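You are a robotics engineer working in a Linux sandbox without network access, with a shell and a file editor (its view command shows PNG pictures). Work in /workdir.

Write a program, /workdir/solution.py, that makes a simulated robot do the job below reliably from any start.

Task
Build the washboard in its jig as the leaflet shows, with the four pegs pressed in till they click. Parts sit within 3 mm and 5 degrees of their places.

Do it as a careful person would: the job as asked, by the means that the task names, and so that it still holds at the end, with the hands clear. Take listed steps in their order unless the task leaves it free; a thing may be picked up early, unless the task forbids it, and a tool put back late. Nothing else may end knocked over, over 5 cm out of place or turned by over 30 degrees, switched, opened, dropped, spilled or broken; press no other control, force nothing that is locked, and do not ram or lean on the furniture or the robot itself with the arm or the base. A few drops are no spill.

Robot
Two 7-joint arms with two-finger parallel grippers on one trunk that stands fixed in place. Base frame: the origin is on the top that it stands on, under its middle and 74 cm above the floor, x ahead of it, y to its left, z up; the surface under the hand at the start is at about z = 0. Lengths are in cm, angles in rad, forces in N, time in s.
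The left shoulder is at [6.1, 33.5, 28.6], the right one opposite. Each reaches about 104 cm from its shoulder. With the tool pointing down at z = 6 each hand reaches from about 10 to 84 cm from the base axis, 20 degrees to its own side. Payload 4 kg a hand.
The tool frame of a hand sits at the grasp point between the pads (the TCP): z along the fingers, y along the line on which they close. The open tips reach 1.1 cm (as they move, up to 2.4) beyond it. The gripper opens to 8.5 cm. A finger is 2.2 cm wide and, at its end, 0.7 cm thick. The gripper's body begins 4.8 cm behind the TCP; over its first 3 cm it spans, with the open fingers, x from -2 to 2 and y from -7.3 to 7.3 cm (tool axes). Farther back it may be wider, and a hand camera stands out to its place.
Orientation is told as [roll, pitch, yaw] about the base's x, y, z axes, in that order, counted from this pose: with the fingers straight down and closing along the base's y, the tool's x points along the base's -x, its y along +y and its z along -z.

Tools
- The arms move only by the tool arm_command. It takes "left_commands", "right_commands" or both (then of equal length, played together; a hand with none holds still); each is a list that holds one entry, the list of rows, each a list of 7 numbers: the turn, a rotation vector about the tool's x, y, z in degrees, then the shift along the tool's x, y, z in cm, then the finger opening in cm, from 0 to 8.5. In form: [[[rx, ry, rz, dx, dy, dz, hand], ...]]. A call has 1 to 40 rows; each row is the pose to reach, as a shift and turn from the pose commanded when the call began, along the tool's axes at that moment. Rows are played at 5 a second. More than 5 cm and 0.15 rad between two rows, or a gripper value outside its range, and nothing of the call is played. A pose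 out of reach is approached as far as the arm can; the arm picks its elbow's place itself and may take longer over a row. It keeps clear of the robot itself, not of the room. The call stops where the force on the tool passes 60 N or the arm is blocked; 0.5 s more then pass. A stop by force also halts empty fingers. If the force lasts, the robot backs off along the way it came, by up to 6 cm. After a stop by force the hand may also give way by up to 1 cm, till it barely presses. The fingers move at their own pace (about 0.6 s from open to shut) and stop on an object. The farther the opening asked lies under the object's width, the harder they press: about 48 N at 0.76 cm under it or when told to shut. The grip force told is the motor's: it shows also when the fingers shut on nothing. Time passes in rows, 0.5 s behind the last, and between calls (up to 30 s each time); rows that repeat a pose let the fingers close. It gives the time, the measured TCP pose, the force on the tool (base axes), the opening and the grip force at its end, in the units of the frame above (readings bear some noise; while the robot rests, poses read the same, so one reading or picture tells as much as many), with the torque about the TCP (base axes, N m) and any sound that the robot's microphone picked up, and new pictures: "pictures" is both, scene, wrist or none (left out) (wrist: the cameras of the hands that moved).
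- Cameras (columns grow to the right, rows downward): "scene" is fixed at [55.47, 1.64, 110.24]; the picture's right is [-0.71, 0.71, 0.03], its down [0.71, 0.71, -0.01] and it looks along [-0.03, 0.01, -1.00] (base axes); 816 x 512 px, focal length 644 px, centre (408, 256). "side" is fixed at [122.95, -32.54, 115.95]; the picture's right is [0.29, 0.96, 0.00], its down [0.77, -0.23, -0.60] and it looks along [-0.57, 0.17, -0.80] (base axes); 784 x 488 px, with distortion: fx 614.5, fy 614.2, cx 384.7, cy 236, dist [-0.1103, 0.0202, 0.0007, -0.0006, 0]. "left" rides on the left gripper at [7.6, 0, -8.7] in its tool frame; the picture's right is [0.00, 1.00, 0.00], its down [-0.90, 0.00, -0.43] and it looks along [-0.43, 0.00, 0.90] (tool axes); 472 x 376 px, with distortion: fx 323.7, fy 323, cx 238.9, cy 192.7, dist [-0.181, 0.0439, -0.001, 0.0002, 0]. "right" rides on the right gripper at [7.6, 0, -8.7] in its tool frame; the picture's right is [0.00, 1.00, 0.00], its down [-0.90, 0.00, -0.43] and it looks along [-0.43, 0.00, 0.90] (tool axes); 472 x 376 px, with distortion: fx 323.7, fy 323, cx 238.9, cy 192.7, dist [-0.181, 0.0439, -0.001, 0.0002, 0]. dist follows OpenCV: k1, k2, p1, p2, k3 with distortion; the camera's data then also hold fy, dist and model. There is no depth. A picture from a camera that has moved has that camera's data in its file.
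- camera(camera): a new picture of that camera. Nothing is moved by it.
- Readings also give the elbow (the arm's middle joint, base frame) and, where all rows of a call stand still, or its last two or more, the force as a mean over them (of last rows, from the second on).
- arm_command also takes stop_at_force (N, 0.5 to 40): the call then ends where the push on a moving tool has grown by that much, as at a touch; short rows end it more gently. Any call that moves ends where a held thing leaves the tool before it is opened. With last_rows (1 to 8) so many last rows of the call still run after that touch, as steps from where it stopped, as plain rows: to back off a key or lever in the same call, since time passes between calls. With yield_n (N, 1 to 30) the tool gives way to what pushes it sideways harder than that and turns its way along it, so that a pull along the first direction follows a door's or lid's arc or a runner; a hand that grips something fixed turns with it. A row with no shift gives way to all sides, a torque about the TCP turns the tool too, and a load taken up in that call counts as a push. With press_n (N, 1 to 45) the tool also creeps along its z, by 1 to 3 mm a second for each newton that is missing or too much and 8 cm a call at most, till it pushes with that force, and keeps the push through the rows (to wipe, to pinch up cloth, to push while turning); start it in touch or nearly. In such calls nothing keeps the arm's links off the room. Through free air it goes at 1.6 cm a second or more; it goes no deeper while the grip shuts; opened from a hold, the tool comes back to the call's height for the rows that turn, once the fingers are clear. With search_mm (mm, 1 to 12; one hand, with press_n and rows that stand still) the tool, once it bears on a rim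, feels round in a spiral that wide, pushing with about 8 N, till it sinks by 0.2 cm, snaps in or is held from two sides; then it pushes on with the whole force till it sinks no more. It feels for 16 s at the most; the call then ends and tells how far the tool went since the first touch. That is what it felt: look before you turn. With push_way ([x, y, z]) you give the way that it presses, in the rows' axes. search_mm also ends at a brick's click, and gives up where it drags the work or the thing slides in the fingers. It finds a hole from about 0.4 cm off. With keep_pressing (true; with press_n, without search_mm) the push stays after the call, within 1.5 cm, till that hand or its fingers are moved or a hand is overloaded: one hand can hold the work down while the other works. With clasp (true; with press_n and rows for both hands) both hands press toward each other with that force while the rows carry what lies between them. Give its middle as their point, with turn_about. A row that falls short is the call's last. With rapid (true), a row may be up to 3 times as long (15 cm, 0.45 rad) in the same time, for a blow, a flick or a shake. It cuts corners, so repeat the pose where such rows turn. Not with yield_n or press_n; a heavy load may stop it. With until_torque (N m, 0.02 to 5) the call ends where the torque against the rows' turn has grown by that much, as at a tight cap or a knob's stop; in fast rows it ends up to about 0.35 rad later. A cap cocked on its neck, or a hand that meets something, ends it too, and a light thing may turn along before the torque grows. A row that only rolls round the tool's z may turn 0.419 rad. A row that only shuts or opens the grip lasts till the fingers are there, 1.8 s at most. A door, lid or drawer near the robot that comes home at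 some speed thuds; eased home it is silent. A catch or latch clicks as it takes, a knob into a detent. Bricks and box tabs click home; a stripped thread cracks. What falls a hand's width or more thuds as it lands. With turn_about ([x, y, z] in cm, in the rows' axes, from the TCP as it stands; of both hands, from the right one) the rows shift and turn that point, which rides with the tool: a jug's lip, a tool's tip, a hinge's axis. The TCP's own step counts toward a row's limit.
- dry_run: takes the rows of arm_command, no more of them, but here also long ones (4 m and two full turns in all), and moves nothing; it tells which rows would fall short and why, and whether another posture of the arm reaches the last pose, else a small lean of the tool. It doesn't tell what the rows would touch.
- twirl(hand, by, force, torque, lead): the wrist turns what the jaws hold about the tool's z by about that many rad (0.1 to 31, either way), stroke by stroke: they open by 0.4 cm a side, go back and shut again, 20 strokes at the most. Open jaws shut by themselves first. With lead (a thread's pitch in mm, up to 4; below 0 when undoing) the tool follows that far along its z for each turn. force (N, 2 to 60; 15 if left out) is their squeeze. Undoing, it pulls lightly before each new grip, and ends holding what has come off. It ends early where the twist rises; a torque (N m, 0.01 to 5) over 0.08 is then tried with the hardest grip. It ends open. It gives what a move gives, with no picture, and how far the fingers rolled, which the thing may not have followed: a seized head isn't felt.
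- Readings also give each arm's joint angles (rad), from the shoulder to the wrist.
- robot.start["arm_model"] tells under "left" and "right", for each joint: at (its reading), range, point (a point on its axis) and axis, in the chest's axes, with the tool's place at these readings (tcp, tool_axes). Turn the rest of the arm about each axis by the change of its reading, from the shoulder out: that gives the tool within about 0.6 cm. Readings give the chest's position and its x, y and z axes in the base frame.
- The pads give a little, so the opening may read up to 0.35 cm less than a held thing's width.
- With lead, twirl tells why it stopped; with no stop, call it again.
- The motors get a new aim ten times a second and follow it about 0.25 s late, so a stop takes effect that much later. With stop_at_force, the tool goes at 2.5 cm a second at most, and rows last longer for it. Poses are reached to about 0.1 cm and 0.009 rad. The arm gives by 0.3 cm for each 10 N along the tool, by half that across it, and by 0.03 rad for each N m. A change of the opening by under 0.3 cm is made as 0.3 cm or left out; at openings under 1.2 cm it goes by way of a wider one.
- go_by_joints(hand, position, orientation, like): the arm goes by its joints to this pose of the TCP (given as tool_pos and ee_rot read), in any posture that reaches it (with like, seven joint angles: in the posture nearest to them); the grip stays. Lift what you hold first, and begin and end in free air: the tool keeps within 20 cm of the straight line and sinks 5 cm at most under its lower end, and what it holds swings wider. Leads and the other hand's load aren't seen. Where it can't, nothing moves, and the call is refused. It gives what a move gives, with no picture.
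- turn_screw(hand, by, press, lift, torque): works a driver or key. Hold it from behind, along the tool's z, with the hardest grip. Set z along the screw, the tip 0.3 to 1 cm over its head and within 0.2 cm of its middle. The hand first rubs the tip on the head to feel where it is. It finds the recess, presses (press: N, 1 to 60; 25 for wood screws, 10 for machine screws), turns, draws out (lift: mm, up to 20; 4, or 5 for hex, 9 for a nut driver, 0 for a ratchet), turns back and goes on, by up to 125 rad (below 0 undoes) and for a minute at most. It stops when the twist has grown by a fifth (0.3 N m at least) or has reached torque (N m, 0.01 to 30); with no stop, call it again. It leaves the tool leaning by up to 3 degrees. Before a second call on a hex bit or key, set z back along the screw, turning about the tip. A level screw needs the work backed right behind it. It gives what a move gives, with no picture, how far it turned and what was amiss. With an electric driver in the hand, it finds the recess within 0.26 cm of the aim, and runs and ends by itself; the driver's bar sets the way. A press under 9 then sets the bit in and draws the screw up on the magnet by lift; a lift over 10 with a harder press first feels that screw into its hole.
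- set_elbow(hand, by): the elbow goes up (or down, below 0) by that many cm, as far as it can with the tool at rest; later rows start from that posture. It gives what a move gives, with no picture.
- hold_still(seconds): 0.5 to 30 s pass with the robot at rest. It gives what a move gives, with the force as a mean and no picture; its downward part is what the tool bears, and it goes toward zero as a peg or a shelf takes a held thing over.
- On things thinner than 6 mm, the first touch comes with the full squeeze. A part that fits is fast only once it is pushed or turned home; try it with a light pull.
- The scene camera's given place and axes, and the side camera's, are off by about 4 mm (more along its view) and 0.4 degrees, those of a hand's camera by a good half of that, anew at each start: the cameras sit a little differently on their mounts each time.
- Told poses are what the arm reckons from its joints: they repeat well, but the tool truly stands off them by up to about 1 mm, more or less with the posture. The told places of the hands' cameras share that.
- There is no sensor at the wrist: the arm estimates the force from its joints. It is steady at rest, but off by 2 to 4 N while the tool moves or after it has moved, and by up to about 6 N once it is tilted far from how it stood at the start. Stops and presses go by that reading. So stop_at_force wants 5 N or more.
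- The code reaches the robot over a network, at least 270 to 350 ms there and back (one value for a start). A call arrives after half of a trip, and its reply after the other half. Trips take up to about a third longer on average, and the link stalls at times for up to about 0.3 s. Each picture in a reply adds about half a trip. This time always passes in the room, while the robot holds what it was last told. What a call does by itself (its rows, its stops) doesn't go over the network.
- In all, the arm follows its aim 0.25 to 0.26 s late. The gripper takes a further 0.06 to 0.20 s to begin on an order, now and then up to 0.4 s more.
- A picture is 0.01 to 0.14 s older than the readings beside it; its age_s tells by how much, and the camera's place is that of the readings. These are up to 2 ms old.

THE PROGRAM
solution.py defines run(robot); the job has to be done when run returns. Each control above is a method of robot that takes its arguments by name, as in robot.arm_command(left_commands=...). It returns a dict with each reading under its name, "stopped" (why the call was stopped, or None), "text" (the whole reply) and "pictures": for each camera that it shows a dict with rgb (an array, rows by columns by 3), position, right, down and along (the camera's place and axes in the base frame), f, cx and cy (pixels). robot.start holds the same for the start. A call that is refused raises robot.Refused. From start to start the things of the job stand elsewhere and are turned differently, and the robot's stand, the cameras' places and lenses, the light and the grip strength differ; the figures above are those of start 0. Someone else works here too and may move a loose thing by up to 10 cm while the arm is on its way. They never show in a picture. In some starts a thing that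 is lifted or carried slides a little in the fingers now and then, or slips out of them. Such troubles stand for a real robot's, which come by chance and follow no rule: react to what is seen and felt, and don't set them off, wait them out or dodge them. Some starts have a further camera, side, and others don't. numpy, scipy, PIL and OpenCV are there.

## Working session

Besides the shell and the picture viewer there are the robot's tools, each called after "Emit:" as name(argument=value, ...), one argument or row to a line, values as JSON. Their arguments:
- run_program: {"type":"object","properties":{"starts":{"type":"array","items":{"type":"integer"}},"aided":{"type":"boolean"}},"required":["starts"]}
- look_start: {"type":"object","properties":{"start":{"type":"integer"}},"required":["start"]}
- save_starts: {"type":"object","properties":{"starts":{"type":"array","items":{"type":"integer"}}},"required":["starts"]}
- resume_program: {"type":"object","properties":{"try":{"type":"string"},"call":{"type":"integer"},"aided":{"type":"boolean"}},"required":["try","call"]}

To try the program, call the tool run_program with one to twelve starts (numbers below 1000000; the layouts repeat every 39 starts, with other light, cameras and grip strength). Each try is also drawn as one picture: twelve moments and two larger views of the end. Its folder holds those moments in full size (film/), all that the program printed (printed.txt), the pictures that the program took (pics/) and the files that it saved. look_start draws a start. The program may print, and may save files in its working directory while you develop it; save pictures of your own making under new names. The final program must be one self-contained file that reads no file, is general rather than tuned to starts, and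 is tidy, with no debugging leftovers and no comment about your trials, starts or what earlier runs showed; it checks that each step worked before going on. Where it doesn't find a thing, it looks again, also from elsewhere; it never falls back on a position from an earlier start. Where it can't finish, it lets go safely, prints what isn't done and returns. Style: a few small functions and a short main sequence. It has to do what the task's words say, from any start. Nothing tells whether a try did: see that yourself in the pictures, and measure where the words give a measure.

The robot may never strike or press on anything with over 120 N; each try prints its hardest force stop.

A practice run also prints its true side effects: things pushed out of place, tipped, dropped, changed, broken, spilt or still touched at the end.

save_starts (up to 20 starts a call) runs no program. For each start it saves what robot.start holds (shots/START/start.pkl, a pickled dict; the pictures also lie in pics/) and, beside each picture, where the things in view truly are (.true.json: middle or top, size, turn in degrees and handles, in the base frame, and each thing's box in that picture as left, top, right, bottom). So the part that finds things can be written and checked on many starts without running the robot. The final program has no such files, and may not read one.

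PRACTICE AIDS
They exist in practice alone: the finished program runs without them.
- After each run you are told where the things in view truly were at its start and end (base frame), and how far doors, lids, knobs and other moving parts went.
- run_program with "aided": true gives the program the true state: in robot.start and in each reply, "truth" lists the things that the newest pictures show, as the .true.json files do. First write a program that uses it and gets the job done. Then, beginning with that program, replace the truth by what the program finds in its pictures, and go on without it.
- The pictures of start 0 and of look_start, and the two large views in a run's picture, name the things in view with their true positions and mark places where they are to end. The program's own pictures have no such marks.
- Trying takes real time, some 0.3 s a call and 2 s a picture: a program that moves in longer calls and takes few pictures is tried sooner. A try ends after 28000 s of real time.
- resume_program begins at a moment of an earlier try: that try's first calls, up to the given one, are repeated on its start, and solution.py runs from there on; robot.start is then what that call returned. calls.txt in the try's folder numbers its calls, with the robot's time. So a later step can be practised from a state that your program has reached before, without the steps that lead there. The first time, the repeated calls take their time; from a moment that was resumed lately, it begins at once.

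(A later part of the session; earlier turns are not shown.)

```bash
cd /workdir && sed -n 1,520p solution.py
```

```text
"""Builds the washboard in its jig: leg, four rails, two boards, second leg, four pegs.

Lengths are in cm and angles in rad. A pose is a 4 x 4 matrix in the base frame, unless it is
said to be in another. Parts are found in the pictures of the hand cameras, and measured by laying
the edges of their known shapes on those in the picture: before the grasp, in the hand, and in place.
"""
from collections import Counter, namedtuple
from copy import copy
from itertools import product

import cv2
import numpy as np
from numpy.linalg import inv, norm
from scipy.spatial.transform import Rotation

# ---------------------------------------------------------------- sizes of the kit

JIG_TOP = 1.0                        # the floor of the jig; its x runs from HEAD to FEET
MORTISES = (-15.2, -8.0, -3.0, 10.5)  # along a leg, from its middle
RAIL_BODY, RAIL_END = 6.5, 8.4       # from a rail's middle to its shoulders and to its ends
BOARD_HALF_HEIGHT = 6.45
PEG_HEAD, PEG_SHANK, PEG_HALF = 0.95, 0.28, 1.2   # two radii, and the length of head and of shank
TRAY_TOP = 0.8                       # the parts are laid out on trays
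HOLDERS = (-9.6, -3.2, 3.2, 9.6)     # along the rail tray, from its middle
RIB = 0.87                           # from one rib of the panel to the next
BOARDS = ("head board", "ribbed panel")
UP = np.array([0.0, 0.0, 1.0])


class Stuck(Exception):
    """A step did not work out; astray is a thing that has to be looked for anew."""

    def __init__(self, why, astray=None):
        super().__init__(why)
        self.astray = astray


# ---------------------------------------------------------------- poses


def frame(position=(0, 0, 0), axes=np.eye(3)):
    pose = np.eye(4)
    pose[:3, :3], pose[:3, 3] = axes, position
    return pose


def shift(x=0.0, y=0.0, z=0.0):
    return frame((x, y, z))


def turn(x=0.0, y=0.0, z=0.0):
    return frame(axes=Rotation.from_rotvec([x, y, z]).as_matrix())


def twist(six):
    return shift(*six[:3]) @ turn(*six[3:])


def untwist(pose):
    return np.r_[pose[:3, 3], Rotation.from_matrix(pose[:3, :3]).as_rotvec()]


def level(x, y, z, yaw):
    return shift(x, y, z) @ turn(z=yaw)


AROUND = [turn(z=yaw) for yaw in np.arange(24) * np.pi / 12]


def heading(pose):
    return np.arctan2(pose[1, 0], pose[0, 0])


def apply(pose, points):
    return np.asarray(points) @ pose[:3, :3].T + pose[:3, 3]


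def distance(a, b):
    return norm(a[:3, 3] - b[:3, 3])


def angle_between(a, b):
    return norm(untwist(inv(a) @ b)[3:])


def wrap(angle):
    return (angle + np.pi) % (2 * np.pi) - np.pi


def swing(start, end):
    """The rotation vector of the least turn that takes one direction to another."""
    axis = np.cross(start, end)
    if norm(axis) < 1e-9:
        return np.array([np.pi * (start @ end < 0), 0, 0])
    return axis / norm(axis) * np.arctan2(norm(axis), start @ end)


def line(start, end, step, turn_step=0.12):
    """Evenly spaced poses after start, up to end."""
    change = untwist(inv(start) @ end)
    count = int(max(1, np.ceil(norm(change[:3]) / step), np.ceil(norm(change[3:]) / turn_step)))
    return [start @ twist(change * k / count) for k in range(1, count + 1)]


def box(middle, half):
    return frame(middle), np.array(half, float)


def placed(pose, boxes):
    return [(pose @ place, half) for place, half in boxes]


def box_points(boxes, spacing=1.5):
    """Points that fill the boxes."""
    grids = [apply(place, list(product(*(np.linspace(-size, size, int(2 * size / spacing) + 2) for size in half))))
             for place, half in boxes]
    return np.concatenate([np.zeros((0, 3)), *grids])


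def beyond(points, place, half):
    """How far each point is from a box; below 0 inside it."""
    x, y, z = np.moveaxis(np.abs((points - place[:3, 3]) @ place[:3, :3]) - half, -1, 0)
    outside = np.sqrt(np.maximum(x, 0) ** 2 + np.maximum(y, 0) ** 2 + np.maximum(z, 0) ** 2)
    return outside + np.minimum(np.maximum(np.maximum(x, y), z), 0)


def gaps(centres, radii, boxes, enough=2.0):
    """For each row of balls: how near it comes to the boxes, up to a gap that is enough."""
    nearest, middles = np.full(len(centres), enough, float), centres.mean(1)
    sizes = (norm(centres - middles[:, None], axis=2) + radii).max(1)
    for one in boxes:
        near = beyond(middles, *one) < sizes + nearest
        if near.any():
            nearest[near] = np.minimum(nearest[near], (beyond(centres[near], *one) - radii).min(1))
    return nearest


def hidden(eye, points, boxes):
    """Which points have a box between them and the eye."""
    blocked = np.zeros(len(points), bool)
    for place, half in boxes:
        start = (eye - place[:3, 3]) @ place[:3, :3]
        rays = (points - eye) @ place[:3, :3] + 1e-12
        near, far = (0.01 - half - start) / rays, (half - 0.01 - start) / rays
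        enter, leave = np.minimum(near, far).max(1), np.maximum(near, far).min(1)
        blocked |= (enter < leave) & (enter < 1) & (leave > 0)
    return blocked


# ---------------------------------------------------------------- shapes

ON_EDGE = turn(x=np.pi / 2)          # a leg that stands on its narrow side


class Shape:
    """Boxes that stand for a thing, and points on its edges, each with the edge's direction and darker side."""

    def __init__(self, *boxes):
        self.boxes = list(boxes)
        self.edges = np.zeros((0, 3, 3))

    def add(self, points, along, darker=(0, 0, 0)):
        self.edges = np.r_[self.edges, np.stack(np.broadcast_arrays(points, along, darker), axis=1)]

    def line(self, start, end, count, darker=(0, 0, 0)):
        along = np.subtract(end, start)
        self.add(np.linspace(start, end, count + 2)[1:-1], along / norm(along), darker)

    def rectangle(self, middle, half_x, half_y, counts, dark_inside=0):
        x, y, z = middle
        for side in (-1, 1):
            dark = -side * dark_inside
            self.line((x - half_x, y + side * half_y, z), (x + half_x, y + side * half_y, z), counts[0], (0, dark, 0))
            self.line((x + side * half_x, y - half_y, z), (x + side * half_x, y + half_y, z), counts[1], (dark, 0, 0))

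    def circle(self, z, radius, count, dark_inside=0):
        angles = np.linspace(0, 2 * np.pi, count, endpoint=False)
        outward = np.c_[np.cos(angles), np.sin(angles), np.zeros(count)]
        self.add(radius * outward + z * UP, np.cross(UP, outward), -dark_inside * outward)

    def seen_from(self, eye):
        return self.edges


class Plate(Shape):
    """A plate on the table, known by its outline."""

    def __init__(self, half_x, half_y, top, dark, *boxes):
        super().__init__(box((0, 0, top / 2), (half_x, half_y, top / 2)), *boxes)
        self.dark = dark
        self.rectangle((0, 0, top), half_x, half_y, (int(2.5 * half_x) + 5, int(2.5 * half_y) + 5), dark_inside=1)

    def seen_from(self, eye):
        edges = self.edges.copy()
        edges[np.sum((eye - edges[:, 0]) * edges[:, 2], axis=1) < 0, 0, 2] = 0
        edges[:, 2] *= self.dark
        return edges


class Leg(Shape):
    """Known by the outline and the mortises of its upper face or, if it stands on edge, by its narrow side."""

    def __init__(self):
        cuts = np.reshape([-17, *np.add.outer(MORTISES, (-0.675, 0.675)).ravel(), 17], (-1, 2))
        super().__init__(*(box((0, y, 0), (17, 0.41, 1)) for y in (-1.19, 1.19)),
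                         *(box(((a + b) / 2, 0, 0), ((b - a) / 2, 1, 1)) for a, b in cuts))
        self.rectangle((0, 0, 1), 17, 1.6, (44, 5))
        for x in MORTISES:
            self.rectangle((x, 0, 1), 0.675, 0.775, (5, 5), dark_inside=1)
        self.narrow_side = Shape()
        self.narrow_side.rectangle((0, 0, 1.6), 17, 1, (44, 5))

    def seen_from(self, eye):
        return self.narrow_side.edges @ ON_EDGE[:3, :3] if eye[1] > 1.5 * abs(eye[2]) else self.edges


class Board(Shape):
    """Upright, with its faces toward y; known by its outline and, if it has ribs, by their ends."""

    def __init__(self, half_width, bevel, ribs=0):
        super().__init__(box((0, 0, 0), (half_width - 0.1, 0.1, BOARD_HALF_HEIGHT - 0.1)))
        self.core, self.bevel, self.ribs = np.array([half_width, 0.3, BOARD_HALF_HEIGHT]) - bevel, bevel, ribs
        rate = np.pi * ribs / half_width
        for x, side in product(np.linspace(-half_width, half_width, 4 * ribs + 1)[1:-1], (-1, 1)):
            along = np.array([1, -side * 0.09 * rate * np.sin(rate * x), 0])
            self.add([(x, side * (0.21 + 0.09 * np.cos(rate * x)), BOARD_HALF_HEIGHT)], along / norm(along))

    def seen_from(self, eye):
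        shape = Shape()
        for axis, signs in product(range(3), product((-1, 1), repeat=2)):
            out, along = np.insert(signs, axis, 0), np.eye(3)[axis]
            middle = out * self.core
            faces = np.sum(out * (eye - middle) > 0)
            normal = np.cross(along, eye - middle) if faces == 1 else out
            middle = middle + self.bevel * normal / norm(normal) * np.sign(normal @ out)
            if (faces == 1 or (faces == 2 and axis == 1)) and (axis > 0 or (out[2] > 0 and not self.ribs)):
                shape.line(middle - along * self.core, middle + along * self.core, 6 if axis == 1 else 16)
        return np.r_[self.edges, shape.edges]


class Peg(Shape):
    """Head up, with its neck at the origin; known by its outline."""

    radii, heights = (0.1, PEG_SHANK, PEG_SHANK, 0.94, 0.92, 0.82, 0.5), (-1.22, -1.1, -0.01, 0, 0.8, 1.02, 1.1)

    def __init__(self):
        heads = [(turn(z=yaw) @ shift(z=PEG_HALF / 2), np.array([0.88, 0.37, PEG_HALF / 2]))
                 for yaw in np.arange(4) * np.pi / 4]
        super().__init__(*heads, box((0, 0, -PEG_HALF / 2), (PEG_SHANK, PEG_SHANK, PEG_HALF / 2)))
        for k in (0, 1, 3, 4, 5, 6):
            self.circle(self.heights[k], self.radii[k], int(8 + 32 * self.radii[k]))

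    def seen_from(self, eye):
        sides = Shape()
        for k, side in product((1, 3), (-1, 1)):
            angle = np.arctan2(eye[1], eye[0]) + side * np.arccos(min(1, self.radii[k] / norm(eye[:2])))
            sides.line(*(apply(turn(z=angle), (self.radii[j], 0, self.heights[j])) for j in (k, k + 1)), 7)
        edges = np.r_[self.edges, sides.edges]
        points = edges[:, 0]
        edges[:, 2] = np.where(points[:, 2:] < 0, -0.5, 0.4) * PEG_HALF * UP - points
        toward = (eye - points) / norm(eye - points, axis=1, keepdims=True)
        rays = points + np.linspace(-2, 2, 61)[:, None, None] * toward
        radii = [np.interp(rays[..., 2] + dz, self.heights, self.radii, 0, 0) for dz in (-0.015, 0.015)]
        return edges[~(norm(rays[..., :2], axis=-1) < np.minimum(*radii) - 0.015).any(0)]


def jig_shape():
    stops = [box((x, y, 1.5), (1.5, 0.4, 0.5)) for x in (-11.6, 13.5) for y in (-2.15, 2.15)]
    ends = [box((x, 0, 1.5), (0.4, 1.5, 0.5)) for x in (-17.55, 17.55)]
    return Plate(19, 4, JIG_TOP, True, *stops, *ends)


def rail_shape():
    """Upright, with its grooves facing along x; only its upper tenon has a hole for a peg."""
    side, lip, tenon_x, tenon_y = 1.185, 0.38, 0.6, 0.7
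    cheeks = [box((0, k * (side + lip) / 2, 0), (side, (side - lip) / 2, RAIL_BODY)) for k in (-1, 1)]
    shape = Shape(box((0, 0, 0), (tenon_x, tenon_y, RAIL_END - 0.05)), *cheeks)
    for i, j in product((-1, 1), repeat=2):
        shape.line((i * side, j * side, -RAIL_BODY), (i * side, j * side, RAIL_BODY), 14)
        shape.line((i * side, j * lip, -RAIL_BODY), (i * side, j * lip, RAIL_BODY), 14, darker=(0, -j, 0))
        shape.line((-side, i * side, j * RAIL_BODY), (side, i * side, j * RAIL_BODY), 6)
        for k in (-1, 1):
            shape.line((i * side, j * lip, k * RAIL_BODY), (i * side, j * side, k * RAIL_BODY), 3)
            shape.line((i * tenon_x, j * tenon_y, k * RAIL_BODY), (i * tenon_x, j * tenon_y, k * RAIL_END), 3)
    shape.circle(RAIL_END, 0.295, 16, dark_inside=1)
    return shape


def hole_shape():
    """The hole in the end of a tenon."""
    shape = Shape()
    shape.circle(0, 0.295, 24, dark_inside=1)
    return shape


def rail_tray_shape():
    holders = [box((x, y, top / 2), (half, half, top / 2))
               for x, half, top in ((-3.2, 1.6, 2.9), (3.6, 1.2, 2.2)) for y in HOLDERS]
    return Plate(6.5, 12, TRAY_TOP, False, *holders)


def panel_tray_shape():
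    holders = [box((x, 0, 1.6), (1.15, half, 1.6)) for x, half in ((-4.1, 4.9), (4.1, 2.35))]
    return Plate(7.5, 8.5, TRAY_TOP, False, *holders)


def leaflet_shape():
    """A sheet that leans toward y over its base plate."""
    sheet = shift(0, -2.9, 13.3) @ turn(x=-0.47), np.array([21.5, 0.8, 15.0])
    return Plate(21, 9.65, 0.3, False, sheet, box((0, 3, 9), (14, 5.5, 9)))


def pad_shape():
    """The pads of the open fingers, in the tool's frame."""
    shape = Shape()
    for k in (-1, 1):
        shape.line((1.125, k * 4.39, -2.5), (1.125, k * 4.39, 0.6), 12, darker=(0, -k, 0))
        shape.line((1.125, k * 4.9, -2.5), (1.125, k * 4.9, -0.2), 10, darker=(0, k, 0))
        shape.line((1.125, k * 4.4, -2.74), (1.125, k * 4.9, -2.74), 4)
        shape.line((-1.125, k * 4.275, -2.5), (-1.125, k * 4.275, 0.6), 12, darker=(0, k, 0))
        shape.line((-0.7, k * 4.275, 1.06), (0.6, k * 4.275, 1.06), 6, darker=(0, 0, -1))
    return shape


PADS = pad_shape()
SHAPES = {"jig": jig_shape(), "leg": Leg(), "rail": rail_shape(), "peg": Peg(), "hole": hole_shape(),
          "head board": Board(2.95, 0.14), "ribbed panel": Board(6.1, 0.02, ribs=14),
          "rail tray": rail_tray_shape(), "panel tray": panel_tray_shape(),
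          "leg tray": Plate(18.5, 6, TRAY_TOP, False), "leaflet": leaflet_shape()}

# How far a thing may be from where it was seen, along and about its axes.
FLAT = (0.5, 0.5, 0.01, 0.0003, 0.0003, 0.06)
ANYHOW = (0.5, 0.5, 0.5, 0.1, 0.1, 0.1)
SPREADS = {"leg": (0.5, 0.5, 0.2, 0.1, 0.01, 0.06), "rail": (0.5, 0.5, 0.01, 0.01, 0.01, 0.2),
           **dict.fromkeys(BOARDS, (0.5, 0.5, 0.01, 0.03, 0.0003, 0.1))}


class Thing:
    """Something on the table, where it was last seen."""

    def __init__(self, kind, pose, fallen=False):
        self.kind, self.pose = kind, pose
        self.shape = SHAPES[kind]
        self.fallen = fallen    # whether it may lie anyhow, not as the kit is laid out
        self.source = pose      # where it was last picked up
        self.built = False      # whether it is in its place in the washboard
        self.pressed = False    # of a peg: whether it is home

    @property
    def spread(self):
        return np.array(FLAT if self.built else ANYHOW if self.fallen else SPREADS.get(self.kind, FLAT))

    def boxes(self):
        return placed(self.pose, self.shape.boxes)


# ---------------------------------------------------------------- pictures

CLEAR = 9.0                                        # the step in brightness of an edge that is not in doubt


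class View:
    """A picture, the camera that took it, and the boxes of the fingers in it."""

    def __init__(self, picture, mount=np.eye(4), tool=None, fingers=()):
        self.rgb = cv2.GaussianBlur(picture["rgb"].astype(np.float32), (0, 0), 0.6)
        axes = np.array([picture["right"], picture["down"], picture["along"]]).T
        self.told = frame(picture["position"], Rotation.from_matrix(axes).as_matrix())
        self.pose = self.told @ mount
        self.focal = np.array([picture["f"], picture.get("fy", picture["f"])])
        self.centre = np.array([picture["cx"], picture["cy"]])
        self.distortion = np.array(picture.get("dist", np.zeros(5)), float)
        self.tool, self.fingers = tool, list(fingers)

    @property
    def eye(self):
        return self.pose[:3, 3]

    def lens(self, points):
        """The pixels of points that are given in the camera's frame."""
        depth = np.maximum(points[..., 2], norm(points[..., :2], axis=-1) / 3 + 0.01)
        x, y = points[..., 0] / depth, points[..., 1] / depth
        k1, k2, p1, p2, k3 = self.distortion
        r = np.minimum(x * x + y * y, 2)
        gain = 1 + r * (k1 + r * (k2 + r * k3))
        bent = [x * gain + 2 * p1 * x * y + p2 * (r + 2 * x * x), y * gain + p1 * (r + 2 * y * y) + 2 * p2 * x * y]
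        return np.stack(bent, axis=-1) * self.focal + self.centre

    def pixels(self, points):
        return self.lens(apply(inv(self.pose), points))

    def shows(self, points, boxes=()):
        """Which points lie in the picture and behind neither a finger nor one of the boxes."""
        pixels = self.pixels(points)
        inside = ((pixels > 3) & (pixels < np.array(self.rgb.shape[1::-1]) - 4)).all(1)
        inside[inside] = ~hidden(self.eye, points[inside], [*self.fingers, *boxes])
        return inside

    def tinted(self, tint, boxes):
        """A weighted sum of the log colours, less its wider mean; NaN on the rim, the fingers and the boxes."""
        clear = np.pad(np.ones(np.subtract(self.rgb.shape[:2], 2), np.float32), 1)
        for one in [*self.fingers, *boxes]:
            cv2.fillConvexPoly(clear, cv2.convexHull(self.pixels(box_points([one], 4)).astype(np.int32)), 0)
        tinted = np.log(self.rgb + 8) @ np.float32(tint)
        mean = cv2.blur(tinted * clear, (151, 151)) / (cv2.blur(clear, (151, 151)) + 1e-6)
        return np.where(clear > 0, tinted - mean, np.nan)

    def in_tint(self, tint, contrast):
        """The view in grey, the darker the more it has of the tint; the contrast becomes a clear edge."""
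        view = copy(self)
        tinted = cv2.GaussianBlur(np.log(self.rgb + 8) @ np.float32(tint), (0, 0), 0.7)
        view.rgb = np.dstack([tinted * -CLEAR / contrast] * 3)
        return view


def sample(image, pixels):
    """The image at pixels, which come as an array of rows by columns by 2."""
    pixels = pixels.astype(np.float32)
    return cv2.remap(image, pixels[..., 0], pixels[..., 1], cv2.INTER_CUBIC, borderMode=cv2.BORDER_REPLICATE)


def drawn_edges(view, edges, pose):
    """For edges at a pose in the camera's frame: pixels, directions, normals, and the sign of the darker side."""
    pixels = view.lens(apply(pose, edges[:, 0]))
    along, darker = (view.lens(apply(pose, edges[:, 0] + 0.01 * edges[:, k])) - pixels for k in (1, 2))
    along /= norm(along, axis=1, keepdims=True) + 1e-12
    normals = along[:, ::-1] * [1, -1]
    return pixels, along, normals, np.sign(np.sum(darker * normals, axis=1, keepdims=True))


def nearest_edges(view, edges, pose, reach):
    """For edges at a pose in the camera's frame: the nearby edges of the picture, their normals and weights."""
    pixels, along, normals, darker = drawn_edges(view, edges, pose)
    offsets = np.arange(-reach - 1.5, reach + 1.6, 0.5)
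    across = pixels[:, None] + offsets[:, None] * normals[:, None]
    colours = np.mean([sample(view.rgb, across + k * along[:, None]) for k in (-1.5, 0, 1.5)], axis=0)
    change = colours[:, 2:] - colours[:, :-2]
    grey = change.mean(2)
    strength = np.sqrt(grey ** 2 + 3 * change.var(2))
    strength[darker * grey > 0] = 0
    before, here, after, offsets = strength[:, :-2], strength[:, 1:-1], strength[:, 2:], offsets[2:-2]
    score = np.sqrt(here) * ((here > before) & (here >= after)) * np.exp(-0.5 * (offsets / reach) ** 2)
    best = np.arange(len(edges)), score.argmax(1)
    found = score[best] > 0
    bend = np.minimum(before[best] - 2 * here[best] + after[best], -1e-6)
    offset = offsets[best[1]] + found * 0.25 * (before[best] - after[best]) / bend
    return pixels + offset[:, None] * normals, normals, found * np.clip((here[best] - 1.5) / 8, 0, 1)


def align(sightings, poses_for, spread, start=None, reaches=(8, 4, 2, 2)):
    """Find the numbers that lay edges on those of the pictures.

    sightings are pairs of a view and edges; poses_for(numbers) gives the pose of each in its
    camera's frame; spread is how far from 0 each number is likely to be. Returns the numbers and,
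    for each, the share of the edge points that tell of it and lie on an edge of the picture.
    """
    spread = np.array(spread, float)
    numbers = np.zeros(len(spread)) if start is None else np.array(start, float)
    for reach in reaches:
        found = [nearest_edges(view, edges, pose, reach) for (view, edges), pose in zip(sightings, poses_for(numbers))]
        pixels, normals, weights = (np.concatenate(part) for part in zip(*found))

        def misses(guess):
            drawn = [view.lens(apply(pose, edges[:, 0])) for (view, edges), pose in zip(sightings, poses_for(guess))]
            return np.sum((np.concatenate(drawn) - pixels) * normals, axis=1)

        miss = misses(numbers)
        slopes = np.array([misses(numbers + 1e-3 * nudge) - miss for nudge in np.diag(spread)]).T / 1e-3
        step = np.zeros(len(spread))
        for scale in np.geomspace(reach / 2, max(0.35, reach / 8), 8):
            weighted = slopes.T * 4 * weights / (1 + ((miss + slopes @ step) / scale) ** 2) ** 2
            step = -np.linalg.solve(weighted @ slopes + np.eye(len(step)), weighted @ miss + numbers / spread)
        numbers = numbers + step * spread
    agrees = (np.abs(miss + slopes @ step) < 0.8) * np.minimum(1, 3 * weights)
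    return numbers, agrees @ slopes ** 2 / (np.sum(slopes ** 2, axis=0) + 1e-9)


def sighting(view, thing, pose, boxes):
    """The view and those edges of the thing that it shows, if the thing is at this pose."""
    edges = thing.shape.seen_from(apply(inv(pose), view.eye))
    own = [] if thing.kind == "peg" else placed(pose, thing.shape.boxes)
    return view, edges[view.shows(apply(pose, edges[:, 0]), [*boxes, *own])]


def fit(views, thing, spread, boxes=(), pivot=None, start=np.zeros(6), reaches=(8, 4, 2, 2), play=0.0):
    """The thing's pose near its last one, and how well the pictures bear it out, from 0 to 1.

    spread is how far it may have shifted along and turned about the axes of pivot, or its own;
    play is how far each camera may be from its place.
    """
    pivot = thing.pose if pivot is None else pivot
    rest, cameras = inv(pivot) @ thing.pose, [inv(view.pose) @ pivot for view in views]
    plays = np.full(2 * len(views) if play else 0, play)
    numbers = np.r_[start, 0 * plays]
    for stage in (reaches[:1], reaches[1:]):
        sightings = [sighting(view, thing, pivot @ twist(numbers[:6]) @ rest, boxes) for view in views]
        used = [k for k, (_, edges) in enumerate(sightings) if len(edges) >= 12]
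        if not used:
            return thing.pose, 0.0

        def poses_for(guess):
            moved = twist(guess[:6]) @ rest
            return [shift(*guess[6 + 2 * k:8 + 2 * k]) @ cameras[k] @ moved for k in used]

        numbers, support = align([sightings[k] for k in used], poses_for, np.r_[spread, plays], numbers, stage)
    free = np.array(spread[:3]) >= 0.5 * max(spread[:3])
    far_off = norm(start) > 1.8          # there, other edges may pass for the thing's own: all axes have to agree
    return pivot @ twist(numbers[:6]) @ rest, support[:3][free | far_off].min()


def best_of(fits):
    return max(fits, key=lambda result: result[1])


def refit(views, thing, spread, boxes, pivot=None, starts=()):
    """Like fit, but it looks farther off only if the pictures do not clearly show the thing near its last pose."""
    fits = [fit(views, thing, np.divide(spread, 3), boxes, pivot, reaches=(2.5, 2, 2))]
    if fits[0][1] < 0.65:
        fits += [fit(views, thing, spread, boxes, pivot, np.array(start, float)) for start in (np.zeros(6), *starts)]
    pose, support = best_of(fits)
```

Emit:
run_program(
  starts=[199,200,201,202,203,204,205,206,207,208,209,210],
  aided=false,
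)

```text
start 199: the program ran to its end; ended at 1209 s after 654 calls; force stops 0; side effects: none; picture: runs/040_start199/film.png
truly, at the start (base frame, cm): washboard jig middle [46.0, -3.0, 1.0], turned 90.0 degrees; washboard leg middle [66.3, -3.0, 1.8], turned 89.0 degrees; washboard leg middle [59.7, -2.9, 1.8], turned 89.0 degrees; washboard rail middle [59.1, -36.2, 9.4], turned 90.0 degrees; washboard rail middle [52.7, -36.2, 9.4], turned 90.0 degrees; washboard rail middle [46.3, -36.2, 9.4], turned 90.0 degrees; washboard rail middle [39.9, -36.2, 9.4], turned 90.0 degrees; head board middle [52.2, 29.0, 7.3], turned 90.0 degrees; ribbed panel middle [44.0, 29.0, 7.3], turned 90.0 degrees; peg middle [59.1, -29.4, 2.2], turned 90.0 degrees; peg middle [53.4, -40.1, 1.0], turned -117.0 degrees; peg middle [35.7, -33.8, 1.0], turned -179.0 degrees; peg middle [39.9, -29.4, 2.2], turned 90.0 degrees; rail board middle [49.5, -33.0, 1.5], turned 90.0 degrees; washboard leaflet middle [21.4, 3.5, 13.3], turned 92.0 degrees; leg board middle [63.0, -3.0, 0.4], turned 89.0 degrees
truly, at the end (base frame, cm): washboard jig middle [46.0, -3.0, 1.0], turned 90.0 degrees; washboard leg middle [45.9, -3.0, 17.0], turned 90.0 degrees; washboard leg middle [45.9, -2.9, 2.0], turned 90.0 degrees; washboard rail middle [45.9, -11.0, 9.5], turned 90.0 degrees; washboard rail middle [45.9, -18.2, 9.5], turned 90.0 degrees; washboard rail middle [45.9, -6.0, 9.5], turned -90.0 degrees; washboard rail middle [45.9, 7.5, 9.5], turned -90.0 degrees; head board middle [45.9, -14.5, 9.5], turned 90.0 degrees; ribbed panel middle [45.9, 0.7, 9.5], turned 90.0 degrees; peg middle [45.9, -11.0, 18.0], turned -114.0 degrees; peg middle [45.9, -6.0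, 18.0], turned 131.0 degrees; peg middle [45.9, 7.5, 18.0], turned -97.0 degrees; peg middle [45.9, -18.2, 18.0], turned 140.0 degrees; rail board middle [49.4, -32.9, 1.5], turned 90.0 degrees; panel board middle [47.9, 29.0, 1.6], turned 90.0 degrees
the washboard is built

start 200: the program ran to its end; ended at 2655 s after 1367 calls; force stops 0; side effects: none; picture: runs/040_start200/film.png
truly, at the start (base frame, cm): washboard jig middle [41.7, -4.9, 1.0], turned 135.0 degrees; washboard leg middle [57.7, 7.3, 1.8], turned 132.0 degrees; washboard leg middle [52.8, 2.9, 1.8], turned 132.0 degrees; washboard rail middle [74.5, -19.2, 9.4], turned 135.0 degrees; washboard rail middle [69.9, -23.7, 9.4], turned 135.0 degrees; washboard rail middle [65.4, -28.2, 9.4], turned 135.0 degrees; washboard rail middle [60.9, -32.7, 9.4], turned 135.0 degrees; head board middle [23.5, 22.1, 7.3], turned 135.0 degrees; ribbed panel middle [17.7, 16.3, 7.3], turned 135.0 degrees; peg middle [69.7, -14.4, 2.2], turned 135.0 degrees; peg middle [62.6, -14.7, 1.2], turned 165.0 degrees; peg middle [53.1, -30.7, 1.0], turned -67.0 degrees; peg middle [56.1, -27.9, 2.2], turned 135.0 degrees; leg board middle [55.3, 5.1, 0.4], turned 132.0 degrees; washboard leaflet middle [22.0, -18.6, 13.3], turned 150.0 degrees; pen pot middle [44.5, -72.8, 4.9], turned 155.0 degrees
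truly, at the end (base frame, cm): washboard jig middle [41.7, -4.9, 1.0], turned 135.0 degrees; washboard leg middle [41.6, -4.9, 2.0], turned 135.0 degrees; washboard leg middle [58.6, 3.5, 1.8], turned 142.0 degrees; washboard rail middle [34.2, 2.5, 9.5], turned 135.0 degrees; washboard rail middle [47.3, -10.6, 9.5], turned 135.0 degrees; washboard rail middle [43.8, -7.0, 9.5], turned -45.0 degrees; washboard rail middle [52.4, -15.7, 9.5], turned -46.0 degrees; head board middle [49.9, -13.1, 9.5], turned 135.0 degrees; ribbed panel middle [38.9, -2.2, 9.5], turned 135.0 degrees; peg middle [69.6, -14.4, 2.2], turned 135.0 degrees; peg middle [62.6, -14.7, 1.2], turned 165.0 degrees; peg middle [53.1, -30.7, 1.0], turned -67.0 degrees; peg middle [56.1, -27.9, 2.2], turned 135.0 degrees; washboard leaflet middle [22.0, -18.6, 13.3], turned 150.0 degrees
the rail slipped out of the hand
the rail is not where it was
the rail does not sit in its place
what is to bear the leg is not where it was
what is to bear the leg is not where it was
what is to bear the leg is not where it was
the leg slipped out of the hand
what is to bear the leg is not where it was
what is to bear the leg is not where it was
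what is to bear the leg is not where it was
the fingers met something beside the leg
not in place: 1 x leg, 4 x peg

start 201: the program ran to its end; ended at 5601 s after 2184 calls; force stops 0; side effects: none; picture: runs/040_start201/film.png
truly, at the start (base frame, cm): washboard jig middle [45.2, -1.9, 1.0], turned 96.0 degrees; washboard leg middle [66.1, -2.9, 1.8], turned 94.0 degrees; washboard leg middle [59.5, -3.4, 1.8], turned 94.0 degrees; washboard rail middle [59.1, -36.2, 9.4], turned 90.0 degrees; washboard rail middle [52.7, -36.2, 9.4], turned 90.0 degrees; washboard rail middle [46.3, -36.2, 9.4], turned 90.0 degrees; washboard rail middle [39.9, -36.2, 9.4], turned 90.0 degrees; head board middle [51.9, 28.7, 7.3], turned 84.0 degrees; ribbed panel middle [43.7, 29.6, 7.3], turned 84.0 degrees; peg middle [59.1, -29.4, 2.2], turned 90.0 degrees; peg middle [52.7, -29.4, 2.2], turned 90.0 degrees; peg middle [46.3, -29.4, 2.2], turned 90.0 degrees; peg middle [39.9, -29.4, 2.2], turned 90.0 degrees; rail board middle [49.5, -33.0, 1.5], turned 90.0 degrees; washboard leaflet middle [21.6, 3.9, 13.3], turned 79.0 degrees; leg board middle [62.8, -3.2, 0.4], turned 94.0 degrees
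truly, at the end (base frame, cm): washboard jig middle [45.2, -1.9, 1.0], turned 96.0 degrees; washboard leg middle [37.8, -20.1, 3.7], turned 155.0 degrees; washboard leg middle [45.2, -1.9, 2.0], turned 96.0 degrees; washboard rail middle [48.0, -16.5, 4.9], turned 158.0 degrees; washboard rail middle [55.0, -19.6, 3.4], turned -26.0 degrees; washboard rail middle [45.5, -4.8, 9.5], turned -87.0 degrees; washboard rail middle [44.1, 8.6, 9.5], turned -84.0 degrees; head board middle [54.2, -12.3, 1.2], turned -35.0 degrees; ribbed panel middle [44.9, 1.9, 9.5], turned 96.0 degrees; peg middle [59.2, -29.5, 2.2], turned 90.0 degrees; peg middle [45.8, -9.7, 3.0], turned -159.0 degrees; peg middle [51.1, -27.3, 2.6], turned 167.0 degrees; peg middle [40.0, -29.4, 2.2], turned 90.0 degrees; rail board middle [49.6, -33.1, 1.5], turned 90.0 degrees; panel board middle [47.7, 29.2, 1.6], turned 84.0 degrees
the peg does not go home
what is to bear the peg is not where it was
the rail is not where it was
the right arm has no free way
the rail is not where it was
there is no rail that a hand can take to its place
there is no rail that a hand can take to its place
there is no rail that a hand can take to its place
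there is no rail that a hand can take to its place
there is no rail that a hand can take to its place
not in place: 1 x leg, 2 x rail, 3 x peg

start 202: the program ran to its end; ended at 1372 s after 715 calls; force stops 0; side effects: none; picture: runs/040_start202/film.png
truly, at the start (base frame, cm): washboard jig middle [46.0, -3.0, 1.0], turned 90.0 degrees; washboard leg middle [67.0, 0.1, 1.7], turned 86.0 degrees; washboard leg middle [57.1, -2.7, 1.8], turned 94.0 degrees; washboard rail middle [59.1, -37.7, 9.4], turned 88.0 degrees; washboard rail middle [52.7, -37.6, 9.4], turned 88.0 degrees; washboard rail middle [46.3, -37.4, 9.4], turned 88.0 degrees; washboard rail middle [39.9, -37.2, 9.4], turned 88.0 degrees; head board middle [52.2, 29.0, 7.3], turned 90.0 degrees; ribbed panel middle [44.0, 29.0, 7.3], turned 90.0 degrees; peg middle [57.1, -30.6, 1.8], turned -117.0 degrees; peg middle [62.9, -39.2, 1.0], turned -162.0 degrees; peg middle [36.5, -23.7, 1.0], turned -90.0 degrees; peg middle [40.1, -30.4, 2.2], turned 88.0 degrees; rail board middle [49.6, -34.3, 1.5], turned 88.0 degrees; washboard leaflet middle [19.3, -4.3, 13.3], turned 94.0 degrees; leg board middle [60.4, -2.4, 0.4], turned 94.0 degrees
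truly, at the end (base frame, cm): washboard jig middle [46.0, -3.0, 1.0], turned 90.0 degrees; washboard leg middle [45.9, -2.9, 17.0], turned 90.0 degrees; washboard leg middle [45.9, -2.9, 2.0], turned 90.0 degrees; washboard rail middle [46.0, -10.9, 9.5], turned -90.0 degrees; washboard rail middle [46.0, -18.1, 9.5], turned -90.0 degrees; washboard rail middle [45.9, -5.9, 9.5], turned -90.0 degrees; washboard rail middle [46.0, 7.7, 9.5], turned -90.0 degrees; head board middle [46.0, -14.4, 9.5], turned 90.0 degrees; ribbed panel middle [46.0, 0.9, 9.5], turned 90.0 degrees; peg middle [45.9, -5.8, 18.0], turned 167.0 degrees; peg middle [46.0, 7.7, 18.0], turned 173.0 degrees; peg middle [46.0, -10.9, 18.0], turned 153.0 degrees; peg middle [46.0, -18.1, 18.0], turned 128.0 degrees; rail board middle [49.6, -34.2, 1.5], turned 88.0 degrees; panel board middle [48.0, 29.0, 1.6], turned 90.0 degrees
the washboard is built

start 203: the program ran to its end; ended at 1228 s after 674 calls; force stops 0; side effects: none; picture: runs/040_start203/film.png
truly, at the start (base frame, cm): washboard jig middle [41.7, -5.0, 1.0], turned 135.0 degrees; washboard leg middle [54.2, 7.7, 1.8], turned 128.0 degrees; washboard leg middle [49.0, 3.6, 1.8], turned 128.0 degrees; washboard rail middle [74.9, -19.6, 9.4], turned 135.0 degrees; washboard rail middle [70.4, -24.1, 9.4], turned 135.0 degrees; washboard rail middle [65.8, -28.6, 9.4], turned 135.0 degrees; washboard rail middle [61.3, -33.1, 9.4], turned 135.0 degrees; head board middle [23.6, 22.4, 7.3], turned 136.0 degrees; ribbed panel middle [17.8, 16.5, 7.3], turned 136.0 degrees; peg middle [67.2, -16.3, 1.8], turned 45.0 degrees; peg middle [68.3, -9.0, 0.9], turned 121.0 degrees; peg middle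 [60.8, -21.2, 1.8], turned 147.0 degrees; peg middle [56.5, -28.3, 2.2], turned 135.0 degrees; leg board middle [51.6, 5.6, 0.4], turned 128.0 degrees; washboard leaflet middle [23.7, -18.5, 13.3], turned 140.0 degrees; rail board middle [65.8, -24.1, 1.5], turned 135.0 degrees
truly, at the end (base frame, cm): washboard jig middle [41.7, -5.0, 1.0], turned 135.0 degrees; washboard leg middle [41.8, -5.0, 2.0], turned 135.0 degrees; washboard leg middle [41.9, -5.0, 17.0], turned 135.0 degrees; washboard rail middle [34.5, 2.5, 9.5], turned 135.0 degrees; washboard rail middle [44.0, -7.1, 9.5], turned -45.0 degrees; washboard rail middle [52.6, -15.7, 9.5], turned 135.0 degrees; washboard rail middle [47.5, -10.6, 9.5], turned 135.0 degrees; head board middle [50.1, -13.2, 9.5], turned 135.0 degrees; ribbed panel middle [39.3, -2.3, 9.5], turned 135.0 degrees; peg middle [34.5, 2.5, 18.0], turned -178.0 degrees; peg middle [47.5, -10.6, 18.0], turned 169.0 degrees; peg middle [52.6, -15.7, 18.0], turned -68.0 degrees; peg middle [44.0, -7.1, 18.0], turned -62.0 degrees; washboard leaflet middle [23.7, -18.5, 13.3], turned 140.0 degrees
the washboard is built

start 204: the program ran to its end; ended at 3775 s after 1692 calls; force stops 0; side effects: none; picture: runs/040_start204/film.png
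truly, at the start (base frame, cm): washboard jig middle [41.7, -5.0, 1.0], turned 135.0 degrees; washboard leg middle [53.2, 8.6, 1.8], turned 133.0 degrees; washboard leg middle [48.4, 4.1, 1.8], turned 133.0 degrees; washboard rail middle [74.5, -19.2, 9.4], turned 135.0 degrees; washboard rail middle [69.9, -23.7, 9.4], turned 135.0 degrees; washboard rail middle [65.4, -28.2, 9.4], turned 135.0 degrees; washboard rail middle [60.9, -32.7, 9.4], turned 135.0 degrees; head board middle [23.5, 22.1, 7.3], turned 135.0 degrees; ribbed panel middle [17.7, 16.3, 7.3], turned 135.0 degrees; peg middle [69.6, -14.4, 2.2], turned 135.0 degrees; peg middle [68.1, -10.0, 1.0], turned 17.0 degrees; peg middle [64.7, -36.6, 1.0], turned -154.0 degrees; peg middle [56.1, -27.9, 2.2], turned 135.0 degrees; leg board middle [50.8, 6.4, 0.4], turned 133.0 degrees; washboard leaflet middle [29.3, -23.9, 13.3], turned 133.0 degrees; pen pot middle [44.5, -72.8, 4.9], turned 155.0 degrees
truly, at the end (base frame, cm): washboard jig middle [41.7, -5.0, 1.0], turned 135.0 degrees; washboard leg middle [45.1, -2.5, 2.6], turned 151.0 degrees; washboard leg middle [56.5, 15.5, 2.0], turned 142.0 degrees; washboard rail middle [42.7, 14.6, 2.0], turned 144.0 degrees; washboard rail middle [54.3, 7.6, 2.0], turned 143.0 degrees; washboard rail middle [58.2, 4.6, 2.0], turned 143.0 degrees; washboard rail middle [63.9, 0.2, 2.0], turned 143.0 degrees; head board middle [61.0, 2.2, 1.9], turned 143.0 degrees; ribbed panel middle [48.8, 11.5, 1.9], turned -36.0 degrees; peg middle [63.4, 11.3, 2.0], turned -37.0 degrees; peg middle [59.5, 14.4, 2.0], turned 145.0 degrees; peg middle [39.1, 23.9, 1.2], turned -88.0 degrees; peg middle [69.1, 6.9, 2.0], turned -38.0 degrees; washboard leaflet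 middle [29.3, -23.9, 13.3], turned 133.0 degrees
the leg slipped out of the hand
the peg slipped out of the hand
the peg has moved
the peg does not go into its place
the leg stood on edge
the leg stood on edge
the leg stood on edge
the leg stood on edge
the leg stood on edge
the leg stood on edge
the leg stood on edge
the leg stood on edge
not in place: 2 x leg, 4 x rail, 1 x peg

start 205: the program ran to its end; ended at 4195 s after 1864 calls; force stops 0; side effects: none; picture: runs/040_start205/film.png
truly, at the start (base frame, cm): washboard jig middle [41.0, 2.0, 1.0], turned 90.0 degrees; washboard leg middle [59.5, 2.4, 1.8], turned 92.0 degrees; washboard leg middle [52.9, 2.2, 1.8], turned 92.0 degrees; washboard rail middle [54.1, -31.2, 9.4], turned 90.0 degrees; washboard rail middle [47.7, -31.2, 9.4], turned 90.0 degrees; washboard rail middle [41.3, -31.2, 9.4], turned 90.0 degrees; washboard rail middle [34.9, -31.2, 9.4], turned 90.0 degrees; head board middle [47.2, 34.0, 7.3], turned 90.0 degrees; ribbed panel middle [39.0, 34.0, 7.3], turned 90.0 degrees; peg middle [54.1, -24.4, 2.2], turned 90.0 degrees; peg middle [58.0, -40.8, 1.0], turned 116.0 degrees; peg middle [45.4, -36.1, 1.0], turned -122.0 degrees; peg middle [34.9, -24.4, 2.2], turned 90.0 degrees; leg board middle [56.2, 2.3, 0.4], turned 92.0 degrees; rail board middle [44.5, -28.0, 1.5], turned 90.0 degrees; panel board middle [43.0, 34.0, 1.6], turned 90.0 degrees
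truly, at the end (base frame, cm): washboard jig middle [41.0, 2.0, 1.0], turned 90.0 degrees; washboard leg middle [25.8, 1.7, 1.7], turned 91.0 degrees; washboard leg middle [40.8, 2.0, 2.6], turned 91.0 degrees; washboard rail middle [33.5, -13.4, 2.1], turned 91.0 degrees; washboard rail middle [33.4, -6.1, 2.1], turned -89.0 degrees; washboard rail middle [33.3, -1.2, 2.1], turned -89.0 degrees; washboard rail middle [33.1, 12.4, 2.1], turned -89.0 degrees; head board middle [46.6, 19.8, 3.4], turned -90.0 degrees; ribbed panel middle [33.2, 5.6, 2.0], turned 91.0 degrees; peg middle [24.9, -6.2, 1.6], turned -91.0 degrees; peg middle [58.0, -40.8, 1.0], turned 116.0 degrees; peg middle [27.9, 7.1, 2.9], turned -41.0 degrees; peg middle [25.0, -13.5, 1.6], turned -94.0 degrees; panel board middle [43.0, 34.0, 1.6], turned 90.0 degrees; rail board middle [44.6, -28.0, 1.5], turned 90.0 degrees
the head board slipped out of the hand
the head board is not where it was
the peg does not go home
the leg stood on edge
the leg stood on edge
the leg stood on edge
the leg stood on edge
the leg stood on edge
the leg stood on edge
the leg stood on edge
the leg stood on edge
not in place: 2 x leg, 4 x rail, 2 x peg

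start 206: the program ran to its end; ended at 1342 s after 696 calls; force stops 0; side effects: none; picture: runs/040_start206/film.png
truly, at the start (base frame, cm): washboard jig middle [45.1, -4.6, 1.0], turned -101.0 degrees; washboard leg middle [65.8, -3.3, 1.8], turned 85.0 degrees; washboard leg middle [59.2, -2.8, 1.8], turned 85.0 degrees; washboard rail middle [59.1, -36.2, 9.4], turned 90.0 degrees; washboard rail middle [52.7, -36.2, 9.4], turned 90.0 degrees; washboard rail middle [46.3, -36.2, 9.4], turned 90.0 degrees; washboard rail middle [39.9, -36.2, 9.4], turned 90.0 degrees; head board middle [52.3, 29.0, 7.3], turned 96.0 degrees; ribbed panel middle [44.1, 28.1, 7.3], turned 96.0 degrees; peg middle [56.7, -29.6, 1.8], turned -178.0 degrees; peg middle [56.9, -44.0, 1.0], turned 40.0 degrees; peg middle [35.4, -29.3, 1.0], turned 35.0 degrees; peg middle [39.9, -29.4, 2.2], turned 90.0 degrees; rail board middle [49.5, -33.0, 1.5], turned 90.0 degrees; washboard leaflet middle [20.7, -2.6, 13.3], turned 98.0 degrees; leg board middle [62.5, -3.0, 0.4], turned 85.0 degrees
truly, at the end (base frame, cm): washboard jig middle [45.1, -4.6, 1.0], turned -101.0 degrees; washboard leg middle [45.0, -4.7, 17.0], turned -101.0 degrees; washboard leg middle [45.0, -4.7, 2.0], turned -101.0 degrees; washboard rail middle [46.5, 3.2, 9.5], turned -101.0 degrees; washboard rail middle [47.8, 10.3, 9.5], turned -101.0 degrees; washboard rail middle [45.6, -1.8, 9.5], turned 79.0 degrees; washboard rail middle [43.1, -15.1, 9.5], turned 79.0 degrees; head board middle [47.1, 6.7, 9.5], turned -101.0 degrees; ribbed panel middle [44.4, -8.4, 9.5], turned 79.0 degrees; peg middle [43.1, -15.1, 18.0], turned -165.0 degrees; peg middle [46.5, 3.2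, 18.0], turned -31.0 degrees; peg middle [45.6, -1.7, 18.0], turned 106.0 degrees; peg middle [47.8, 10.3, 18.0], turned 70.0 degrees; rail board middle [49.5, -33.0, 1.5], turned 90.0 degrees; panel board middle [48.0, 28.6, 1.6], turned 96.0 degrees
the washboard is built

start 207: the program ran to its end; ended at 1102 s after 605 calls; force stops 0; side effects: none; picture: runs/040_start207/film.png
truly, at the start (base frame, cm): washboard jig middle [46.0, -3.0, 1.0], turned 90.0 degrees; washboard leg middle [65.5, -0.6, 1.8], turned 90.0 degrees; washboard leg middle [58.9, -0.6, 1.8], turned 90.0 degrees; washboard rail middle [59.1, -36.2, 9.4], turned 90.0 degrees; washboard rail middle [52.7, -36.2, 9.4], turned 90.0 degrees; washboard rail middle [46.3, -36.2, 9.4], turned 90.0 degrees; washboard rail middle [39.9, -36.2, 9.4], turned 90.0 degrees; head board middle [52.3, 29.6, 7.3], turned 95.0 degrees; ribbed panel middle [44.1, 28.9, 7.3], turned 95.0 degrees; peg middle [59.1, -29.4, 2.2], turned 90.0 degrees; peg middle [52.7, -29.4, 2.2], turned 90.0 degrees; peg middle [46.3, -29.4, 2.2], turned 90.0 degrees; peg middle [39.9, -29.4, 2.2], turned 90.0 degrees; rail board middle [49.5, -33.0, 1.5], turned 90.0 degrees; washboard leaflet middle [20.3, -3.7, 13.3], turned 102.0 degrees; leg board middle [62.2, -0.6, 0.4], turned 90.0 degrees
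truly, at the end (base frame, cm): washboard jig middle [46.0, -3.0, 1.0], turned 90.0 degrees; washboard leg middle [46.1, -3.0, 17.0], turned 90.0 degrees; washboard leg middle [46.0, -3.0, 2.0], turned 90.0 degrees; washboard rail middle [46.1, -11.0, 9.5], turned 90.0 degrees; washboard rail middle [46.0, -18.2, 9.5], turned 90.0 degrees; washboard rail middle [46.1, -6.0, 9.5], turned -90.0 degrees; washboard rail middle [46.1, 7.6, 9.5], turned -90.0 degrees; head board middle [46.0, -14.6, 9.5], turned 90.0 degrees; ribbed panel middle [46.1, 0.8, 9.5], turned 90.0 degrees; peg middle [46.1, 7.6, 18.0], turned -52.0 degrees; peg middle [46.1, -6.0, 18.0], turned -50.0 degrees; peg middle [46.0, -18.2, 18.0], turned 56.0 degrees; peg middle [46.1, -11.0, 18.0], turned 109.0 degrees; rail board middle [49.5, -33.0, 1.5], turned 90.0 degrees; panel board middle [48.1, 29.2, 1.6], turned 95.0 degrees
the washboard is built

start 208: the program ran to its end; ended at 1720 s after 865 calls; force stops 0; side effects: none; picture: runs/040_start208/film.png
truly, at the start (base frame, cm): washboard jig middle [46.0, -3.0, 1.0], turned 90.0 degrees; washboard leg middle [67.1, -1.8, 1.8], turned 90.0 degrees; washboard leg middle [59.3, 1.2, 1.8], turned -79.0 degrees; washboard rail middle [59.1, -36.2, 9.4], turned 90.0 degrees; washboard rail middle [52.7, -36.2, 9.4], turned 90.0 degrees; washboard rail middle [46.3, -36.2, 9.4], turned 90.0 degrees; washboard rail middle [39.9, -36.2, 9.4], turned 90.0 degrees; head board middle [52.2, 29.0, 7.3], turned 90.0 degrees; ribbed panel middle [44.0, 29.0, 7.3], turned 90.0 degrees; peg middle [58.8, -27.2, 1.8], turned 18.0 degrees; peg middle [53.5, -24.1, 1.2], turned 106.0 degrees; peg middle [45.9, -25.0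, 1.0], turned -27.0 degrees; peg middle [39.9, -29.4, 2.2], turned 90.0 degrees; rail board middle [49.5, -33.0, 1.5], turned 90.0 degrees; washboard leaflet middle [19.4, -3.4, 13.3], turned 85.0 degrees; leg board middle [61.8, -3.5, 0.4], turned 93.0 degrees
truly, at the end (base frame, cm): washboard jig middle [46.0, -3.0, 1.0], turned 90.0 degrees; washboard leg middle [45.9, -2.9, 17.0], turned 90.0 degrees; washboard leg middle [45.9, -3.0, 2.0], turned 90.0 degrees; washboard rail middle [45.9, -18.2, 9.5], turned -90.0 degrees; washboard rail middle [45.9, -11.0, 9.5], turned -90.0 degrees; washboard rail middle [45.9, -5.9, 9.5], turned 90.0 degrees; washboard rail middle [45.9, 7.6, 9.5], turned -90.0 degrees; head board middle [45.9, -14.6, 9.5], turned -90.0 degrees; ribbed panel middle [45.9, 0.9, 9.5], turned 90.0 degrees; peg middle [45.9, -10.9, 18.0], turned -80.0 degrees; peg middle [45.9, 7.6, 18.0], turned 66.0 degrees; peg middle [45.9, -6.0, 18.0], turned 83.0 degrees; peg middle [45.9, -18.2, 18.0], turned -110.0 degrees; rail board middle [49.5, -33.0, 1.5], turned 90.0 degrees; panel board middle [48.0, 29.0, 1.6], turned 90.0 degrees
the peg has moved
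the washboard is built

start 209: the program ran to its end; ended at 1172 s after 620 calls; force stops 0; side effects: none; picture: runs/040_start209/film.png
truly, at the start (base frame, cm): washboard jig middle [41.7, -5.0, 1.0], turned 135.0 degrees; washboard leg middle [53.8, 9.1, 1.8], turned 132.0 degrees; washboard leg middle [48.9, 4.7, 1.8], turned 132.0 degrees; washboard rail middle [74.5, -19.2, 9.4], turned 135.0 degrees; washboard rail middle [69.9, -23.7, 9.4], turned 135.0 degrees; washboard rail middle [65.4, -28.2, 9.4], turned 135.0 degrees; washboard rail middle [60.9, -32.7, 9.4], turned 135.0 degrees; head board middle [23.5, 22.1, 7.3], turned 135.0 degrees; ribbed panel middle [17.7, 16.3, 7.3], turned 135.0 degrees; peg middle [69.6, -14.4, 2.2], turned 135.0 degrees; peg middle [64.4, -14.0, 1.0], turned 50.0 degrees; peg middle [66.4, -34.9, 1.0], turned -174.0 degrees; peg middle [56.1, -27.9, 2.2], turned 135.0 degrees; rail board middle [65.4, -23.7, 1.5], turned 135.0 degrees; washboard leaflet middle [26.0, -22.1, 13.3], turned 129.0 degrees; leg board middle [51.3, 6.9, 0.4], turned 132.0 degrees
truly, at the end (base frame, cm): washboard jig middle [41.7, -5.0, 1.0], turned 135.0 degrees; washboard leg middle [41.7, -5.0, 2.0], turned 135.0 degrees; washboard leg middle [41.7, -5.0, 17.0], turned 135.0 degrees; washboard rail middle [34.3, 2.4, 9.5], turned 136.0 degrees; washboard rail middle [43.9, -7.2, 9.5], turned -45.0 degrees; washboard rail middle [52.4, -15.8, 9.5], turned 135.0 degrees; washboard rail middle [47.4, -10.7, 9.5], turned 135.0 degrees; head board middle [49.9, -13.3, 9.5], turned -45.0 degrees; ribbed panel middle [39.1, -2.3, 9.5], turned -45.0 degrees; peg middle [47.4, -10.7, 18.0], turned 43.0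 degrees; peg middle [43.9, -7.2, 18.0], turned 75.0 degrees; peg middle [34.3, 2.4, 18.0], turned -174.0 degrees; peg middle [52.4, -15.8, 18.0], turned 11.0 degrees; washboard leaflet middle [26.0, -22.1, 13.3], turned 129.0 degrees
the washboard is built

start 210: the program ran to its end; ended at 1366 s after 722 calls; force stops 0; side effects: none; picture: runs/040_start210/film.png
truly, at the start (base frame, cm): washboard jig middle [46.0, -3.0, 1.0], turned 90.0 degrees; washboard leg middle [64.4, -0.5, 1.8], turned 92.0 degrees; washboard leg middle [57.8, -0.7, 1.8], turned 92.0 degrees; washboard rail middle [59.1, -36.2, 9.4], turned 90.0 degrees; washboard rail middle [52.7, -36.2, 9.4], turned 90.0 degrees; washboard rail middle [46.3, -36.2, 9.4], turned 90.0 degrees; washboard rail middle [39.9, -36.2, 9.4], turned 90.0 degrees; head board middle [51.8, 28.6, 7.3], turned 82.0 degrees; ribbed panel middle [43.7, 29.7, 7.3], turned 82.0 degrees; peg middle [60.8, -31.6, 1.7], turned -82.0 degrees; peg middle [52.5, -39.9, 1.0], turned -133.0 degrees; peg middle [35.4, -35.1, 1.0], turned -49.0 degrees; peg middle [39.9, -29.4, 2.2], turned 90.0 degrees; rail board middle [49.5, -33.0, 1.5], turned 90.0 degrees; washboard leaflet middle [19.5, -3.0, 13.3], turned 90.0 degrees; leg board middle [61.1, -0.6, 0.4], turned 92.0 degrees
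truly, at the end (base frame, cm): washboard jig middle [46.0, -3.0, 1.0], turned 90.0 degrees; washboard leg middle [46.0, -3.1, 17.0], turned 90.0 degrees; washboard leg middle [46.0, -3.1, 2.0], turned 90.0 degrees; washboard rail middle [45.9, -11.0, 9.5], turned 90.0 degrees; washboard rail middle [45.9, -18.3, 9.5], turned 90.0 degrees; washboard rail middle [46.0, -6.0, 9.5], turned -90.0 degrees; washboard rail middle [46.0, 7.4, 9.5], turned 90.0 degrees; head board middle [45.9, -14.7, 9.5], turned -90.0 degrees; ribbed panel middle [46.0, 0.7, 9.5], turned 90.0 degrees; peg middle [46.0, -6.0, 18.0], turned 145.0 degrees; peg middle [45.9, -11.0, 18.0], turned 131.0 degrees; peg middle [46.0, 7.4, 18.0], turned 46.0 degrees; peg middle [45.9, -18.3, 18.0], turned -130.0 degrees; rail board middle [49.5, -33.0, 1.5], turned 90.0 degrees; panel board middle [47.6, 29.1, 1.6], turned 82.0 degrees
the head board does not sit in its place
the leg slipped out of the hand
the washboard is built
```

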